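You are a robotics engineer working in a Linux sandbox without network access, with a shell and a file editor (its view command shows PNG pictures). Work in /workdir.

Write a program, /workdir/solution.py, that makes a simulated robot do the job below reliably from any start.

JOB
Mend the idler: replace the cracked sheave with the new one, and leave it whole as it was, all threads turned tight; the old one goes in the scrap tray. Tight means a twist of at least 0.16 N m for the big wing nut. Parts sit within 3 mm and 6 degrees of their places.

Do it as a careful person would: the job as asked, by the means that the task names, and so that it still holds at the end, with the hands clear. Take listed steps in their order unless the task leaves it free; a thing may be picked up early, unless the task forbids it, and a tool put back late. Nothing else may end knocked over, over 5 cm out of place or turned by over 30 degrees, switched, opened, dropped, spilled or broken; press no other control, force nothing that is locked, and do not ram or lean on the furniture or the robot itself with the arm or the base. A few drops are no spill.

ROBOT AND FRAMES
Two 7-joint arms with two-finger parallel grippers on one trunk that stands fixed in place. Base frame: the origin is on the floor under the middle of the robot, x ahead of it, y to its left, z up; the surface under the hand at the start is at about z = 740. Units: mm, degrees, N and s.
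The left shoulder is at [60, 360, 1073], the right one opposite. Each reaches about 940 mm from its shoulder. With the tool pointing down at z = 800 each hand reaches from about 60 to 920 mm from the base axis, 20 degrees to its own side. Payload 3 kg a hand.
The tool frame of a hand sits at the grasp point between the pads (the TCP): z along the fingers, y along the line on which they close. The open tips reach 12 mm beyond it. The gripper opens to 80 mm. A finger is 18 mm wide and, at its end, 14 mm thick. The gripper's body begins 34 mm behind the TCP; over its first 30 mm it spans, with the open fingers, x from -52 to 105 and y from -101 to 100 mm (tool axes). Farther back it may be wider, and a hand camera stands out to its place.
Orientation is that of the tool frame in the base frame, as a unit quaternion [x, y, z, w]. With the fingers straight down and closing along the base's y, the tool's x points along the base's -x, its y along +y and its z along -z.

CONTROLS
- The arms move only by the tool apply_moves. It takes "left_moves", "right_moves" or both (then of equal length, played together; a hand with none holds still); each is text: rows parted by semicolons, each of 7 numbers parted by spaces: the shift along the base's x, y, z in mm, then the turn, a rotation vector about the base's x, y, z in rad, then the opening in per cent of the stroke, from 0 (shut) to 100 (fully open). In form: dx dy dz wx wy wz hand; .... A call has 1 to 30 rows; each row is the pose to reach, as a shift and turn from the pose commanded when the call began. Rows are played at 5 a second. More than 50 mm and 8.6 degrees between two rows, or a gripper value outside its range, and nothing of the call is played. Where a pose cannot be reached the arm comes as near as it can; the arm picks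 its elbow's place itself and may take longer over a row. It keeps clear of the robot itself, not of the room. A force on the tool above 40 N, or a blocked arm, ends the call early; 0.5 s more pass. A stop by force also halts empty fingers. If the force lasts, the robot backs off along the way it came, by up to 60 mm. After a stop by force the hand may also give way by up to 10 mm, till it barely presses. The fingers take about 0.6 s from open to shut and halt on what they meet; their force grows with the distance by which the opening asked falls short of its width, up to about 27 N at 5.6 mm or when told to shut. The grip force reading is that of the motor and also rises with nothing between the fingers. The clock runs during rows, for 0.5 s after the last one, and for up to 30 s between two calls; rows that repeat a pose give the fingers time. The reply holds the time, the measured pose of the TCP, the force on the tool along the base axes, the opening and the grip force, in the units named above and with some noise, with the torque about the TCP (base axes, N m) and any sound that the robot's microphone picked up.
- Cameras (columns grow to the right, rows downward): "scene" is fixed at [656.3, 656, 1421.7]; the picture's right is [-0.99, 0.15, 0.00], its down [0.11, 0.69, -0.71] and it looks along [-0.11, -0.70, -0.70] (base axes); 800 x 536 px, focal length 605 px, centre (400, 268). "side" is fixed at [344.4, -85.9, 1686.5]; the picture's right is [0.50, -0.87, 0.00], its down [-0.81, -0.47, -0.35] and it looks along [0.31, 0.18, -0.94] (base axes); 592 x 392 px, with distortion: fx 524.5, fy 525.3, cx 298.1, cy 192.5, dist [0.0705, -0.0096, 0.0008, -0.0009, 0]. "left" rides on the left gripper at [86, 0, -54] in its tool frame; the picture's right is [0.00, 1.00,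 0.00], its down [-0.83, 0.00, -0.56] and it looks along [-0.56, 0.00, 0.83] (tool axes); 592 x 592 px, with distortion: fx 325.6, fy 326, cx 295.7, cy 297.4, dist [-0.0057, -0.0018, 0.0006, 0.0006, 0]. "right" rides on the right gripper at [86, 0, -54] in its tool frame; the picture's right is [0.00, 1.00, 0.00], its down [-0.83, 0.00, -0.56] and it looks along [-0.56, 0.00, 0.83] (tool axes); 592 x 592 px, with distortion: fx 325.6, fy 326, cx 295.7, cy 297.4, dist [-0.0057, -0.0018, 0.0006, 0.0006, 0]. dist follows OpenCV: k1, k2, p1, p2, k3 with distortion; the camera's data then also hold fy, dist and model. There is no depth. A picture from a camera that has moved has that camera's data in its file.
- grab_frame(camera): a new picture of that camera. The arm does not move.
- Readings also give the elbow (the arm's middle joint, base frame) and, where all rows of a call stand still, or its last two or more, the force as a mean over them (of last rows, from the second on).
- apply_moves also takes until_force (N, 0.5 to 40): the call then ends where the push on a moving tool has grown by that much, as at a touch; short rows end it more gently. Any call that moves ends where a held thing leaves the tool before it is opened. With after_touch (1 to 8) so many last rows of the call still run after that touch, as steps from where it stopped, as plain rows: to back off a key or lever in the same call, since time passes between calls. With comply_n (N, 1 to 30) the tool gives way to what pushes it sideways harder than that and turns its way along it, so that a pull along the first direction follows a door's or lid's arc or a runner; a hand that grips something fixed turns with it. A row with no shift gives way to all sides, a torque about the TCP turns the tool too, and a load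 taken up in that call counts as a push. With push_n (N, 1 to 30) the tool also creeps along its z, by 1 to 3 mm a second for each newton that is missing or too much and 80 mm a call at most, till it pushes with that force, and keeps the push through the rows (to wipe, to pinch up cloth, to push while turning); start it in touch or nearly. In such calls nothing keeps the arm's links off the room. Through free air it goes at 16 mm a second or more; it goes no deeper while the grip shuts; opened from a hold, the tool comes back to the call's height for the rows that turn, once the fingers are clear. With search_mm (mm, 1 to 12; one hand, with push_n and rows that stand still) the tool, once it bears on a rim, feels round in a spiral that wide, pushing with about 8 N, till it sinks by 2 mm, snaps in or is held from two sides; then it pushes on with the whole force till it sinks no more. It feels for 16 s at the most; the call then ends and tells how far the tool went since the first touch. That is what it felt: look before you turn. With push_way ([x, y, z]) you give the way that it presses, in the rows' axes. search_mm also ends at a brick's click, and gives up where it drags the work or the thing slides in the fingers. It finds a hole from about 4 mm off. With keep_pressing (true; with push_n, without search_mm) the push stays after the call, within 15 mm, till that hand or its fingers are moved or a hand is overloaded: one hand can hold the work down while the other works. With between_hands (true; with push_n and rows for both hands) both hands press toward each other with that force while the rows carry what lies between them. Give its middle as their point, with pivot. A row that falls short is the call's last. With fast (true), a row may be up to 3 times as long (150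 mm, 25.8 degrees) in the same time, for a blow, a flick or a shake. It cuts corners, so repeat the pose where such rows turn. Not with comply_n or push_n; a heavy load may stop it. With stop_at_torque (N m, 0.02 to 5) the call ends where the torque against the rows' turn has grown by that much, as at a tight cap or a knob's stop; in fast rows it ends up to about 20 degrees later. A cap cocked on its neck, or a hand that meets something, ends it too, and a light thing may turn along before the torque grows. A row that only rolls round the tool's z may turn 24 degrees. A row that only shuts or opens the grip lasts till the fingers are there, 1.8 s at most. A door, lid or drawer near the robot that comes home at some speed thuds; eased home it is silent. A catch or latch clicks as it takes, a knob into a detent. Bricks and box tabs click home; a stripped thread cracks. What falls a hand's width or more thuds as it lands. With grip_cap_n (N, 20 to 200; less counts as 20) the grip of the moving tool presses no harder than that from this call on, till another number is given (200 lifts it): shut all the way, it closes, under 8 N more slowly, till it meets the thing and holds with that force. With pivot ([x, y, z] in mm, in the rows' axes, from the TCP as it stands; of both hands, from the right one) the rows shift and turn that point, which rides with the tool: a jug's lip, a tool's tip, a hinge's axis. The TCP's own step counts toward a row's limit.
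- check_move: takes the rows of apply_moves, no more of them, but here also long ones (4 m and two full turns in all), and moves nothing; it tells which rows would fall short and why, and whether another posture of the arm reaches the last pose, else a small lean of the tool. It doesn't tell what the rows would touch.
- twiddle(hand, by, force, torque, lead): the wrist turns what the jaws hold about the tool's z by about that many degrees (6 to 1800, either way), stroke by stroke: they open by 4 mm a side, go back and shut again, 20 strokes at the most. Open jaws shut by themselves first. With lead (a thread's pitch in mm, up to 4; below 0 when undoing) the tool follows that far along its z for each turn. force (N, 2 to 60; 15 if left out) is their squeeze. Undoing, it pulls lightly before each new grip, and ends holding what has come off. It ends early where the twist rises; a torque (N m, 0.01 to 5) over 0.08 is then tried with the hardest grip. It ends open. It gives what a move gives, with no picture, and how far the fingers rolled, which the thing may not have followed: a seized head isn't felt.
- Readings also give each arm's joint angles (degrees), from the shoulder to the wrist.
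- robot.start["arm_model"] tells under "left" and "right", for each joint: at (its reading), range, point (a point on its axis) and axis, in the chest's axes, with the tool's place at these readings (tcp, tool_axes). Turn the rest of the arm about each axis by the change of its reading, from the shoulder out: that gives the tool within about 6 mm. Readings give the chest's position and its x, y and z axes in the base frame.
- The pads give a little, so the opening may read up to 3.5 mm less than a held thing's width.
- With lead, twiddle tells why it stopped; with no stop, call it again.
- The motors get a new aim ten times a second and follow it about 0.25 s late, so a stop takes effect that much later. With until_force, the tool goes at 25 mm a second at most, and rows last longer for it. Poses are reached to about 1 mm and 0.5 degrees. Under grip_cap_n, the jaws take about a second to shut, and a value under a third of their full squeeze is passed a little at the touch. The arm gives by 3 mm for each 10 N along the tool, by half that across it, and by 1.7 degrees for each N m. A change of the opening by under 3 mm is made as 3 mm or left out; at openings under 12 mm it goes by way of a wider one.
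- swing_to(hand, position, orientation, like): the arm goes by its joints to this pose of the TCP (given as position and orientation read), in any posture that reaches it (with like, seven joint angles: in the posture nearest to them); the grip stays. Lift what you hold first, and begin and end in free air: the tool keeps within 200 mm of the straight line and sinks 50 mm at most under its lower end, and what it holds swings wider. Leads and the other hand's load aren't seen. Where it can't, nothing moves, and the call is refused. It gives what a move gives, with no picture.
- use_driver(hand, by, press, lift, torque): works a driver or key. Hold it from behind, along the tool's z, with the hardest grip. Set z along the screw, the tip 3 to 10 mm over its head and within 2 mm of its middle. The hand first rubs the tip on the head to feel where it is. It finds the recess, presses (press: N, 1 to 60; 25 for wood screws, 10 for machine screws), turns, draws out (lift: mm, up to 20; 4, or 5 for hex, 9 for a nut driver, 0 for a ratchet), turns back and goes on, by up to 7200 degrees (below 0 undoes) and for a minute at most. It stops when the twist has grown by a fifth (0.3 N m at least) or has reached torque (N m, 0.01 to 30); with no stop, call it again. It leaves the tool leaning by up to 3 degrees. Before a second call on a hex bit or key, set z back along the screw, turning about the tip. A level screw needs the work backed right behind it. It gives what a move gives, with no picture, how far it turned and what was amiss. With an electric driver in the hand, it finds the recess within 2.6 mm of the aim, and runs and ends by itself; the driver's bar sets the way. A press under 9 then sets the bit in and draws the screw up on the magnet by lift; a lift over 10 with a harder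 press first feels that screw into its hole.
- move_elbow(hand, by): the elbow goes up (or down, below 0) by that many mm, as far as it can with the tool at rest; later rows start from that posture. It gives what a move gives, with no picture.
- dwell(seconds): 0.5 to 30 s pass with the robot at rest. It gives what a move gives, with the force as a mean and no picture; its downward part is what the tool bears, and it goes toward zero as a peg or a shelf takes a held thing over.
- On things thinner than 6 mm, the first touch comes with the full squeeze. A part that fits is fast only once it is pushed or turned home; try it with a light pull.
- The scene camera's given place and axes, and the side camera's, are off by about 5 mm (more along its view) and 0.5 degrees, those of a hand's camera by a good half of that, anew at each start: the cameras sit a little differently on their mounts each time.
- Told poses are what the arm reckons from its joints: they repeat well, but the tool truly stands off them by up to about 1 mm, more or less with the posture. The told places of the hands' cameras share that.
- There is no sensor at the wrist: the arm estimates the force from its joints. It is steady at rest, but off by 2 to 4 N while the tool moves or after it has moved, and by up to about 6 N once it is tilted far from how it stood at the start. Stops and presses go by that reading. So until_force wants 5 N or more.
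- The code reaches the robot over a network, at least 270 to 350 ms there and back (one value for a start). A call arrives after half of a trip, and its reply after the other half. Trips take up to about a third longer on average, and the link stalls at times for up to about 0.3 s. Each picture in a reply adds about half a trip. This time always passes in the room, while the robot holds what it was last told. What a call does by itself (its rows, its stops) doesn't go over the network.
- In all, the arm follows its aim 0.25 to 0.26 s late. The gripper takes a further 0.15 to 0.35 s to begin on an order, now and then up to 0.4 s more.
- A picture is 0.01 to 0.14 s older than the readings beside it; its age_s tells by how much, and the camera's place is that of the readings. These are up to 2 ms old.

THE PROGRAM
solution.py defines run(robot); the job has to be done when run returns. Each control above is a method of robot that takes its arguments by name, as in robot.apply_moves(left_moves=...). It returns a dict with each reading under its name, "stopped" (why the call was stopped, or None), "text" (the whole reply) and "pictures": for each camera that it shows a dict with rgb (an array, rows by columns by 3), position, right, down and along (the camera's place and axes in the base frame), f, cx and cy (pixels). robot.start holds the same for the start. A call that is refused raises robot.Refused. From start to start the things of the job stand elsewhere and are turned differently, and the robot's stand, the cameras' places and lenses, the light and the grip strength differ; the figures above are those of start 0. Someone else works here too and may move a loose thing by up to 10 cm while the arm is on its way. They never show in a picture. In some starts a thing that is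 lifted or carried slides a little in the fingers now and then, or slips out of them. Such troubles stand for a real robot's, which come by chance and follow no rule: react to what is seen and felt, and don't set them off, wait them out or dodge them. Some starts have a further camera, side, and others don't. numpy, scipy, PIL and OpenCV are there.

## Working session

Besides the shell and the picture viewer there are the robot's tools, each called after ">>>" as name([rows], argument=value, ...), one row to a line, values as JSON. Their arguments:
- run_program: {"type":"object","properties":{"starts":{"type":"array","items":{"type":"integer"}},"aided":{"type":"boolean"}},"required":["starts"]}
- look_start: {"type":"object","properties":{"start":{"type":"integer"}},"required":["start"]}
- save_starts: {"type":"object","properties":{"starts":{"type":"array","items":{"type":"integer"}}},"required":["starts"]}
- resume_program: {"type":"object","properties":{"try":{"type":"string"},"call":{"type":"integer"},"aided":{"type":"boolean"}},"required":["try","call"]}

Start 0 reads:
time_s: 0.0
left_position: [571.1, 254.6, 1086.8]
left_orientation: [0.0, 1.0, 0.0, 0.0]
left_contact_force: [0.1, 0.0, 0.0]
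left_moment: [0.01, 0.02, 0.02]
left_gripper_width: 79.9
left_finger_force: 0.1
left_joint angles: [7.2, -5.1, 4.3, 122.1, 0.4, 63.0, 11.4]
left_elbow: [113.0, 347.2, 1395.1]
right_position: [543.6, -273.4, 1002.3]
right_orientation: [0.0, 1.0, 0.0, 0.0]
right_contact_force: [0.0, 0.1, 0.0]
right_moment: [0.0, 0.0, 0.01]
right_gripper_width: 79.9
right_finger_force: 0.0
right_joint angles: [5.8, -4.6, 4.3, 134.9, 0.4, 49.7, 9.8]
right_elbow: [115.9, -348.1, 1395.1]
chest position: [-0.1, 0.1, 1072.9]
chest axes: [[1.0, 0.0, 0.0], [0.0, 1.0, 0.0], [0.0, 0.0, 1.0]]
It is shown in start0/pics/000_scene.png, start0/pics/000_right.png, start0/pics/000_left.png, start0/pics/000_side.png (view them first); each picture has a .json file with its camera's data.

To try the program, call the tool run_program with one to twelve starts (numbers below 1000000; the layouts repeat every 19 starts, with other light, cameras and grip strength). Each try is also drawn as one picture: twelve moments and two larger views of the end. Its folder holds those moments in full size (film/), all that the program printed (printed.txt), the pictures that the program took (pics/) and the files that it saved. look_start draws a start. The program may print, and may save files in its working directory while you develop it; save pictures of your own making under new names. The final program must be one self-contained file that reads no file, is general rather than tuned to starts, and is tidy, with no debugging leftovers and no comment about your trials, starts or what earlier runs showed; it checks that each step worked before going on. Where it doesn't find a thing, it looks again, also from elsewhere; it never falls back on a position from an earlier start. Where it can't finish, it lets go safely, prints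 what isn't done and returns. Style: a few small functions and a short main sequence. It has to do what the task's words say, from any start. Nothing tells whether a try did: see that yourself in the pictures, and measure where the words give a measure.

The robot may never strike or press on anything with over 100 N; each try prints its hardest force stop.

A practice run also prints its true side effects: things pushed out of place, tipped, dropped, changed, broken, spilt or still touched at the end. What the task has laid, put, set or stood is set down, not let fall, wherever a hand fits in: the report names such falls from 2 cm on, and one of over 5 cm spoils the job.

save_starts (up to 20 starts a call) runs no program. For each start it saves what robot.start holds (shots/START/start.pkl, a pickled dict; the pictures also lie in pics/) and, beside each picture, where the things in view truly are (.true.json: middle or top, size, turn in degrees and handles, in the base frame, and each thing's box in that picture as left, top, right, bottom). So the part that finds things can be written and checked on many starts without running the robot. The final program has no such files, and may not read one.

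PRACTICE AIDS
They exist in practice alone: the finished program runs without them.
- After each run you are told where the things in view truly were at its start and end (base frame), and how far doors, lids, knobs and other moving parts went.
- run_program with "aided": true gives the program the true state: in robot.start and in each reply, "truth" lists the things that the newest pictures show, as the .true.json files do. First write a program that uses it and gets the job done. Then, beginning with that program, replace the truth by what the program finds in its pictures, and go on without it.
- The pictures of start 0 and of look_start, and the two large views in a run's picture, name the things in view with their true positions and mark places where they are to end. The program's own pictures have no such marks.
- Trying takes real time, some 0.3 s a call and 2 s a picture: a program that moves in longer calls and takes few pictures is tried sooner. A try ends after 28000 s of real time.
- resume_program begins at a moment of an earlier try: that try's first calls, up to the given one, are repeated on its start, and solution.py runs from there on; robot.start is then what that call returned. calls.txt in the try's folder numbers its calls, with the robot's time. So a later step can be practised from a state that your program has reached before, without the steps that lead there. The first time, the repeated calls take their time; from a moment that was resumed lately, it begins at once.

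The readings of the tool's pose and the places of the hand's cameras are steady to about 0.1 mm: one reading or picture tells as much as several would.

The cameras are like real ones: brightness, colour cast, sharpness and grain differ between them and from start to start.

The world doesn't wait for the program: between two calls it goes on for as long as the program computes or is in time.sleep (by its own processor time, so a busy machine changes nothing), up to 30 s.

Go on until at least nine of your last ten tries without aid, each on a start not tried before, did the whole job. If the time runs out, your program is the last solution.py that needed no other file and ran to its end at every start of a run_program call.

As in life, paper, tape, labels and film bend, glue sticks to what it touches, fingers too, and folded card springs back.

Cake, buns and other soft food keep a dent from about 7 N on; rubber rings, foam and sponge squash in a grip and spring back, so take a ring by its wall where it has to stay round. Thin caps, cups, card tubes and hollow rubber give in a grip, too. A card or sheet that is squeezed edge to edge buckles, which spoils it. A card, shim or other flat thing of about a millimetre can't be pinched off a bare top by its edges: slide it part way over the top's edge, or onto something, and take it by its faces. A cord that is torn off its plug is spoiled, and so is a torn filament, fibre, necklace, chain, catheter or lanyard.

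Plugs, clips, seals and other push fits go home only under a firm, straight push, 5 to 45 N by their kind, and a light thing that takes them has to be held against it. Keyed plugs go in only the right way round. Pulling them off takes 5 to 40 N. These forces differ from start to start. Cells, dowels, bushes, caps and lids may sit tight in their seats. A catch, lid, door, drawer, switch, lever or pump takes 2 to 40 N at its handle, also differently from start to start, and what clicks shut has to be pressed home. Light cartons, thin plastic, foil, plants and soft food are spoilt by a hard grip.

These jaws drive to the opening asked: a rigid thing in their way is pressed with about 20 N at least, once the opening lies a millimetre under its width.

```bash
cd /workdir; ls -laR . | head -50; cat start0/pics/*.json; nproc; free -g
```

```text
.:
total 16
drwxr-xr-x  4 agent agent 4096 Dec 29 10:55 .
drwxr-xr-x 22 root  root  4096 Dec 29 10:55 ..
drwxr-xr-x  2 agent agent 4096 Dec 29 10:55 pics
drwxr-xr-x  3 agent agent 4096 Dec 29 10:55 start0

./pics:
total 8
drwxr-xr-x 2 agent agent 4096 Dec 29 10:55 .
drwxr-xr-x 4 agent agent 4096 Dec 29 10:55 ..

./start0:
total 12
drwxr-xr-x 3 agent agent 4096 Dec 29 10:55 .
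drwxr-xr-x 4 agent agent 4096 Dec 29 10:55 ..
drwxr-xr-x 2 agent agent 4096 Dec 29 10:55 pics

./start0/pics:
total 1768
drwxr-xr-x 2 agent agent   4096 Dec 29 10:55 .
drwxr-xr-x 3 agent agent   4096 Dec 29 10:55 ..
-rw-r--r-- 1 agent agent    273 Jan  1  1970 000_left.json
-rw-r--r-- 1 agent agent 495331 Jan  1  1970 000_left.png
-rw-r--r-- 1 agent agent    274 Jan  1  1970 000_right.json
-rw-r--r-- 1 agent agent 388677 Jan  1  1970 000_right.png
-rw-r--r-- 1 agent agent    196 Jan  1  1970 000_scene.json
-rw-r--r-- 1 agent agent 588267 Jan  1  1970 000_scene.png
-rw-r--r-- 1 agent agent    274 Jan  1  1970 000_side.json
-rw-r--r-- 1 agent agent 310942 Jan  1  1970 000_side.png
{"position": [484.5, 254.4, 1140.7], "right": [-0.0006, 1.0, -0.0001], "down": [0.8271, 0.0005, 0.5621], "along": [0.5621, 0.0002, -0.8271], "f": 325.6, "cx": 295.7, "cy": 297.4, "fy": 326.0, "dist": [-0.0057, -0.0018, 0.0006, 0.0006, 0], "model": "radial", "age_s": 0.048}{"position": [456.9, -273.4, 1056.5], "right": [0.0002, 1.0, -0.0001], "down": [0.8268, -0.0001, 0.5625], "along": [0.5625, -0.0002, -0.8268], "f": 325.6, "cx": 295.7, "cy": 297.4, "fy": 326.0, "dist": [-0.0057, -0.0018, 0.0006, 0.0006, 0], "model": "radial", "age_s": 0.05}{"position": [656.3, 656.0, 1421.7], "right": [-0.9882, 0.1532, 0.0], "down": [0.1075, 0.6935, -0.7124], "along": [-0.1091, -0.7039, -0.7018], "f": 605.1, "cx": 400.0, "cy": 268.0, "age_s": 0.045}{"position": [344.4, -85.9, 1686.5], "right": [0.4988, -0.8667, 0.0], "down": [-0.811, -0.4668, -0.3526], "along": [0.3056, 0.1759, -0.9358], "f": 524.5, "cx": 298.1, "cy": 192.5, "fy": 525.3, "dist": [0.0705, -0.0096, 0.0008, -0.0009, 0], "model": "radial", "age_s": 0.039}2
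               total        used        free      shared  buff/cache   available
Mem:               3           0           3           0           0           3
Swap:              0           0           0
```

View /workdir/start0/pics/000_scene.png

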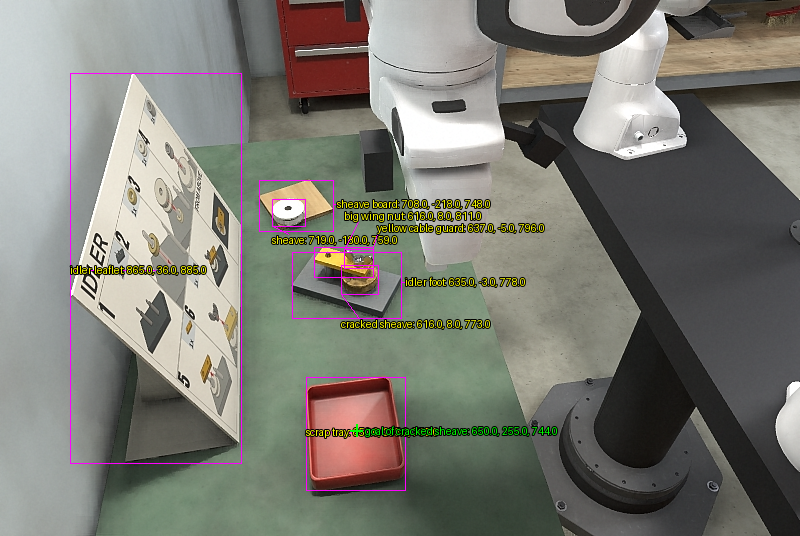

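View /workdir/start0/pics/000_right.png

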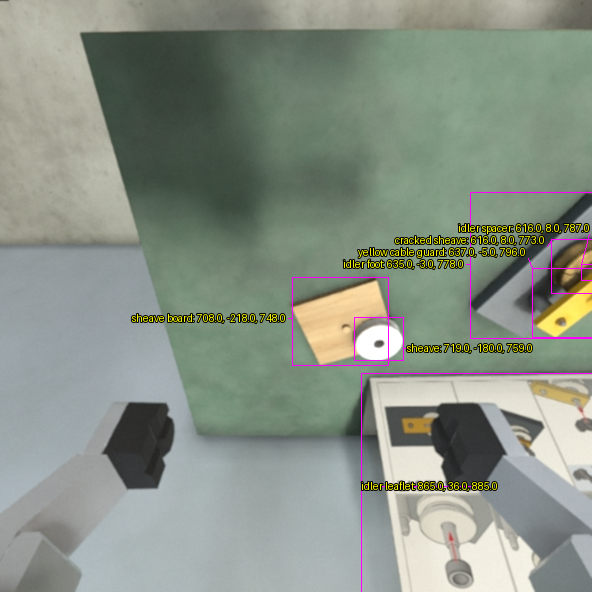

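View /workdir/start0/pics/000_left.png

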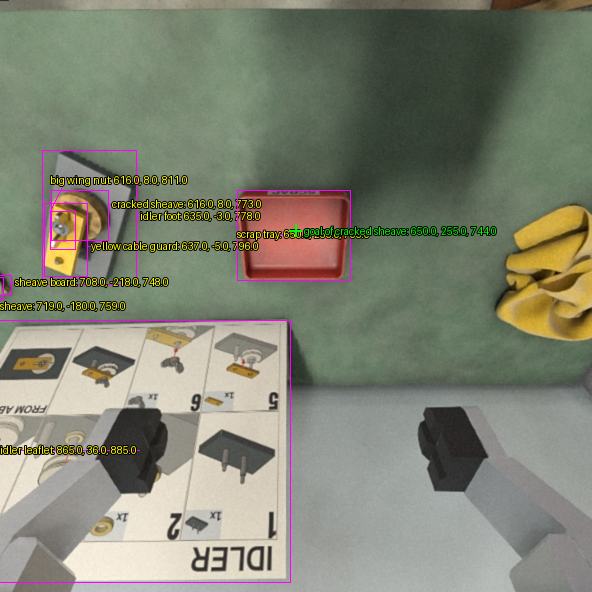

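View /workdir/start0/pics/000_side.png

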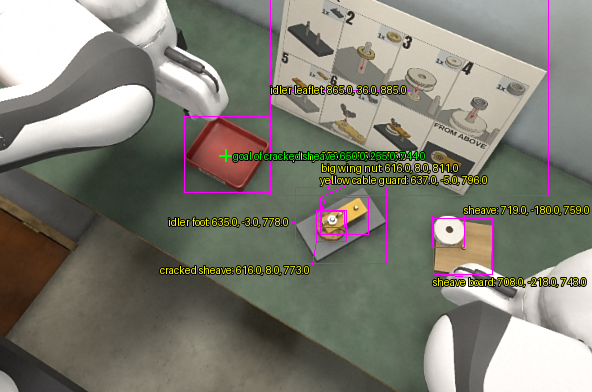

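>>> save_starts(starts=[0,1,2,3,4,5,6,7,8,9,10,11,12,13,14,15,16,17,18])

```text
shots/0: start.pkl, pics/000_scene.true.json, pics/000_right.true.json, pics/000_left.true.json, pics/000_side.true.json
shots/1: start.pkl, pics/000_scene.true.json, pics/000_right.true.json, pics/000_left.true.json, pics/000_side.true.json
shots/2: start.pkl, pics/000_scene.true.json, pics/000_right.true.json, pics/000_left.true.json, pics/000_side.true.json
shots/3: start.pkl, pics/000_scene.true.json, pics/000_right.true.json, pics/000_left.true.json, pics/000_side.true.json
shots/4: start.pkl, pics/000_scene.true.json, pics/000_right.true.json, pics/000_left.true.json, pics/000_side.true.json
shots/5: start.pkl, pics/000_scene.true.json, pics/000_right.true.json, pics/000_left.true.json, pics/000_side.true.json
shots/6: start.pkl, pics/000_scene.true.json, pics/000_right.true.json, pics/000_left.true.json, pics/000_side.true.json
shots/7: start.pkl, pics/000_scene.true.json, pics/000_right.true.json, pics/000_left.true.json, pics/000_side.true.json
shots/8: start.pkl, pics/000_scene.true.json, pics/000_right.true.json, pics/000_left.true.json, pics/000_side.true.json
shots/9: start.pkl, pics/000_scene.true.json, pics/000_right.true.json, pics/000_left.true.json, pics/000_side.true.json
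shots/10: start.pkl, pics/000_scene.true.json, pics/000_right.true.json, pics/000_left.true.json, pics/000_side.true.json
shots/11: start.pkl, pics/000_scene.true.json, pics/000_right.true.json, pics/000_left.true.json, pics/000_side.true.json
shots/12: start.pkl, pics/000_scene.true.json, pics/000_right.true.json, pics/000_left.true.json, pics/000_side.true.json
shots/13: start.pkl, pics/000_scene.true.json, pics/000_right.true.json, pics/000_left.true.json, pics/000_side.true.json
shots/14: start.pkl, pics/000_scene.true.json, pics/000_right.true.json, pics/000_left.true.json, pics/000_side.true.json
shots/15: start.pkl, pics/000_scene.true.json, pics/000_right.true.json, pics/000_left.true.json, pics/000_side.true.json
shots/16: start.pkl, pics/000_scene.true.json, pics/000_right.true.json, pics/000_left.true.json, pics/000_side.true.json
shots/17: start.pkl, pics/000_scene.true.json, pics/000_right.true.json, pics/000_left.true.json, pics/000_side.true.json
shots/18: start.pkl, pics/000_scene.true.json, pics/000_right.true.json, pics/000_left.true.json, pics/000_side.true.json
```

```bash
cd /workdir; ls shots/0 shots/0/pics; cat shots/0/pics/000_side.true.json; echo; python3 -c "
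import pickle
d=pickle.load(open('shots/0/start.pkl','rb'))
for k,v in d.items():
    if k=='pictures':
        for c,p in v.items(): print(c,{a:(b if a!='rgb' else b.shape) for a,b in p.items()})
    else: print(k,v)
"; python3 -c "import cv2,scipy,numpy,sys;print(cv2.__version__,scipy.__version__,numpy.__version__,sys.version)"; pip list 2>/dev/null
```

```text
shots/0:
pics
start.pkl

shots/0/pics:
000_left.json
000_left.png
000_left.true.json
000_right.json
000_right.png
000_right.true.json
000_scene.json
000_scene.png
000_scene.true.json
000_side.json
000_side.png
000_side.true.json
{"time_s": 0.0, "things": [{"name": "idler foot", "centre": [635.0, -3.0, 778.0], "size": [150.0, 80.0, 76.0], "yaw": -30.0, "tilt": 0, "foot_top_z": [740.0, 816.0], "box": [295, 187, 386, 263]}, {"name": "sheave", "centre": [719.0, -180.0, 759.0], "size": [54.0, 53.0, 18.0], "yaw": 37.0, "tilt": 0, "foot_top_z": [750.0, 768.0], "box": [432, 215, 464, 247]}, {"name": "idler spacer", "centre": [616.0, 8.0, 787.0], "size": [22.0, 22.0, 10.0], "yaw": -30.0, "tilt": 0, "foot_top_z": [782.0, 792.0]}, {"name": "yellow cable guard", "centre": [637.0, -5.0, 796.0], "size": [82.0, 30.0, 8.0], "yaw": -30.0, "tilt": 1, "foot_top_z": [791.0, 800.0], "box": [320, 197, 368, 234]}, {"name": "big wing nut", "centre": [616.0, 8.0, 811.0], "size": [45.0, 18.0, 22.0], "yaw": -30.0, "tilt": 0, "foot_top_z": [800.0, 822.0], "box": [321, 211, 344, 227]}, {"name": "cracked sheave", "centre": [616.0, 8.0, 773.0], "size": [54.0, 53.0, 18.0], "yaw": -30.0, "tilt": 0, "foot_top_z": [764.0, 782.0], "box": [316, 210, 346, 241]}, {"name": "scrap tray", "top": [650.0, 255.0, 744.0], "size": [124.0, 104.0], "yaw": -90.0}, {"name": "sheave board", "centre": [708.0, -218.0, 748.0], "size": [100.0, 100.0, 16.0], "yaw": -69.0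, "tilt": 0, "foot_top_z": [740.0, 756.0], "box": [433, 218, 492, 274]}, {"name": "scrap tray", "centre": [650.0, 255.0, 755.0], "size": [130.0, 110.0, 30.0], "yaw": -90.0, "tilt": 0, "foot_top_z": [740.0, 770.0], "box": [184, 116, 270, 192]}, {"name": "idler leaflet", "centre": [865.0, 36.0, 885.0], "size": [420.0, 136.0, 290.0], "yaw": -88.0, "tilt": 0, "foot_top_z": [740.0, 1030.0], "box": [270, -11, 548, 195]}]}
stopped None
text time_s: 0.0
left_position: [571.1, 254.6, 1086.8]
left_orientation: [0.0, 1.0, 0.0, 0.0]
left_contact_force: [0.1, 0.0, 0.0]
left_moment: [0.01, 0.02, 0.02]
left_gripper_width: 79.9
left_finger_force: 0.1
left_joint angles: [7.2, -5.1, 4.3, 122.1, 0.4, 63.0, 11.4]
left_elbow: [113.0, 347.2, 1395.1]
right_position: [543.6, -273.4, 1002.3]
right_orientation: [0.0, 1.0, 0.0, 0.0]
right_contact_force: [0.0, 0.1, 0.0]
right_moment: [0.0, 0.0, 0.01]
right_gripper_width: 79.9
right_finger_force: 0.0
right_joint angles: [5.8, -4.6, 4.3, 134.9, 0.4, 49.7, 9.8]
right_elbow: [115.9, -348.1, 1395.1]
chest position: [-0.1, 0.1, 1072.9]
chest axes: [[1.0, 0.0, 0.0], [0.0, 1.0, 0.0], [0.0, 0.0, 1.0]]
time_s 0.0
left_position [571.1, 254.6, 1086.8]
left_orientation [0.0, 1.0, 0.0, 0.0]
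left_contact_force [0.1, 0.0, 0.0]
left_moment [0.01, 0.02, 0.02]
left_gripper_width 79.9
left_finger_force 0.1
left_joint angles [7.2, -5.1, 4.3, 122.1, 0.4, 63.0, 11.4]
left_elbow [113.0, 347.2, 1395.1]
right_position [543.6, -273.4, 1002.3]
right_orientation [0.0, 1.0, 0.0, 0.0]
right_contact_force [0.0, 0.1, 0.0]
right_moment [0.0, 0.0, 0.01]
right_gripper_width 79.9
right_finger_force 0.0
right_joint angles [5.8, -4.6, 4.3, 134.9, 0.4, 49.7, 9.8]
right_elbow [115.9, -348.1, 1395.1]
chest position [-0.1, 0.1, 1072.9]
chest axes [[1.0, 0.0, 0.0], [0.0, 1.0, 0.0], [0.0, 0.0, 1.0]]
scene {'position': array([ 656.3,  656. , 1421.7]), 'right': array([-0.9882,  0.1532,  0.    ]), 'down': array([ 0.1075,  0.6935, -0.7124]), 'along': array([-0.1091, -0.7039, -0.7018]), 'f': 605.1, 'cx': 400.0, 'cy': 268.0, 'age_s': 0.045, 'rgb': (536, 800, 3)}
right {'position': array([ 456.9, -273.4, 1056.5]), 'right': array([ 2.e-04,  1.e+00, -1.e-04]), 'down': array([ 8.268e-01, -1.000e-04,  5.625e-01]), 'along': array([ 5.625e-01, -2.000e-04, -8.268e-01]), 'f': 325.6, 'cx': 295.7, 'cy': 297.4, 'fy': 326.0, 'dist': array([-0.0057, -0.0018,  0.0006,  0.0006,  0.    ]), 'model': 'radial', 'age_s': 0.05, 'rgb': (592, 592, 3)}
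left {'position': array([ 484.5,  254.4, 1140.7]), 'right': array([-6.e-04,  1.e+00, -1.e-04]), 'down': array([8.271e-01, 5.000e-04, 5.621e-01]), 'along': array([ 5.621e-01,  2.000e-04, -8.271e-01]), 'f': 325.6, 'cx': 295.7, 'cy': 297.4, 'fy': 326.0, 'dist': array([-0.0057, -0.0018,  0.0006,  0.0006,  0.    ]), 'model': 'radial', 'age_s': 0.048, 'rgb': (592, 592, 3)}
side {'position': array([ 344.4,  -85.9, 1686.5]), 'right': array([ 0.4988, -0.8667,  0.    ]), 'down': array([-0.811 , -0.4668, -0.3526]), 'along': array([ 0.3056,  0.1759, -0.9358]), 'f': 524.5, 'cx': 298.1, 'cy': 192.5, 'fy': 525.3, 'dist': array([ 0.0705, -0.0096,  0.0008, -0.0009,  0.    ]), 'model': 'radial', 'age_s': 0.039, 'rgb': (392, 592, 3)}
arm_model {'left': {'at': [7.21, -5.08, 4.32, 122.1, 0.42, 62.99, 11.36], 'range': [[-164.0, 164.0], [-99.0, 99.0], [-164.0, 164.0], [6.0, 174.0], [-164.0, 164.0], [-33.0, 179.0], [-209.0, 119.0]], 'point': [[60.0, 360.0, 0.0], [60.0, 360.0, 0.0], [32.2, 363.5, 314.8], [112.7, 347.1, 322.0], [484.8, 271.9, 221.0], [484.8, 271.9, 221.0], [571.0, 254.7, 113.9]], 'axis': [[0.0, 0.0, -1.0], [0.1256, 0.9921, 0.0], [0.0879, -0.0111, -0.9961], [0.1997, 0.9798, 0.0067], [-0.8734, 0.1749, 0.4545], [0.1964, 0.9805, 0.0001], [0.0005, -0.0002, 1.0]], 'slides': [False, False, False, False, False, False, False], 'tcp': [571.0, 254.7, 13.9], 'tool_axes': [[-1.0, -0.0007, 0.0005], [-0.0007, 1.0, 0.0002], [-0.0005, 0.0002, -1.0]]}, 'right': {'at': [5.83, -4.6, 4.26, 134.86, 0.44, 49.73, 9.79], 'range': [[-164.0, 164.0], [-99.0, 99.0], [-164.0, 164.0], [6.0, 174.0], [-164.0, 164.0], [-33.0, 179.0], [-209.0, 119.0]], 'point': [[60.0, -360.0, 0.0], [60.0, -360.0, 0.0], [34.8, -362.6, 315.0], [115.7, -348.1, 321.6], [456.9, -288.6, 136.3], [456.9, -288.6, 136.3], [543.6, -273.7, 29.3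]], 'axis': [[0.0, 0.0, 1.0], [-0.1016, 0.9948, 0.0], [-0.0798, -0.0081, 0.9968], [-0.175, 0.9845, -0.006], [0.7519, 0.1298, -0.6464], [-0.1701, 0.9854, 0.0], [0.0, -0.0001, -1.0]], 'slides': [False, False, False, False, False, False, False], 'tcp': [543.6, -273.7, -70.7], 'tool_axes': [[-1.0, -0.0001, 0.0], [-0.0001, 1.0, -0.0001], [0.0, -0.0001, -1.0]]}}
4.12.0 1.16.1 2.3.5 3.13.15 (main, Aug  5 2026, 12:25:43) [GCC 15.3.0]
```

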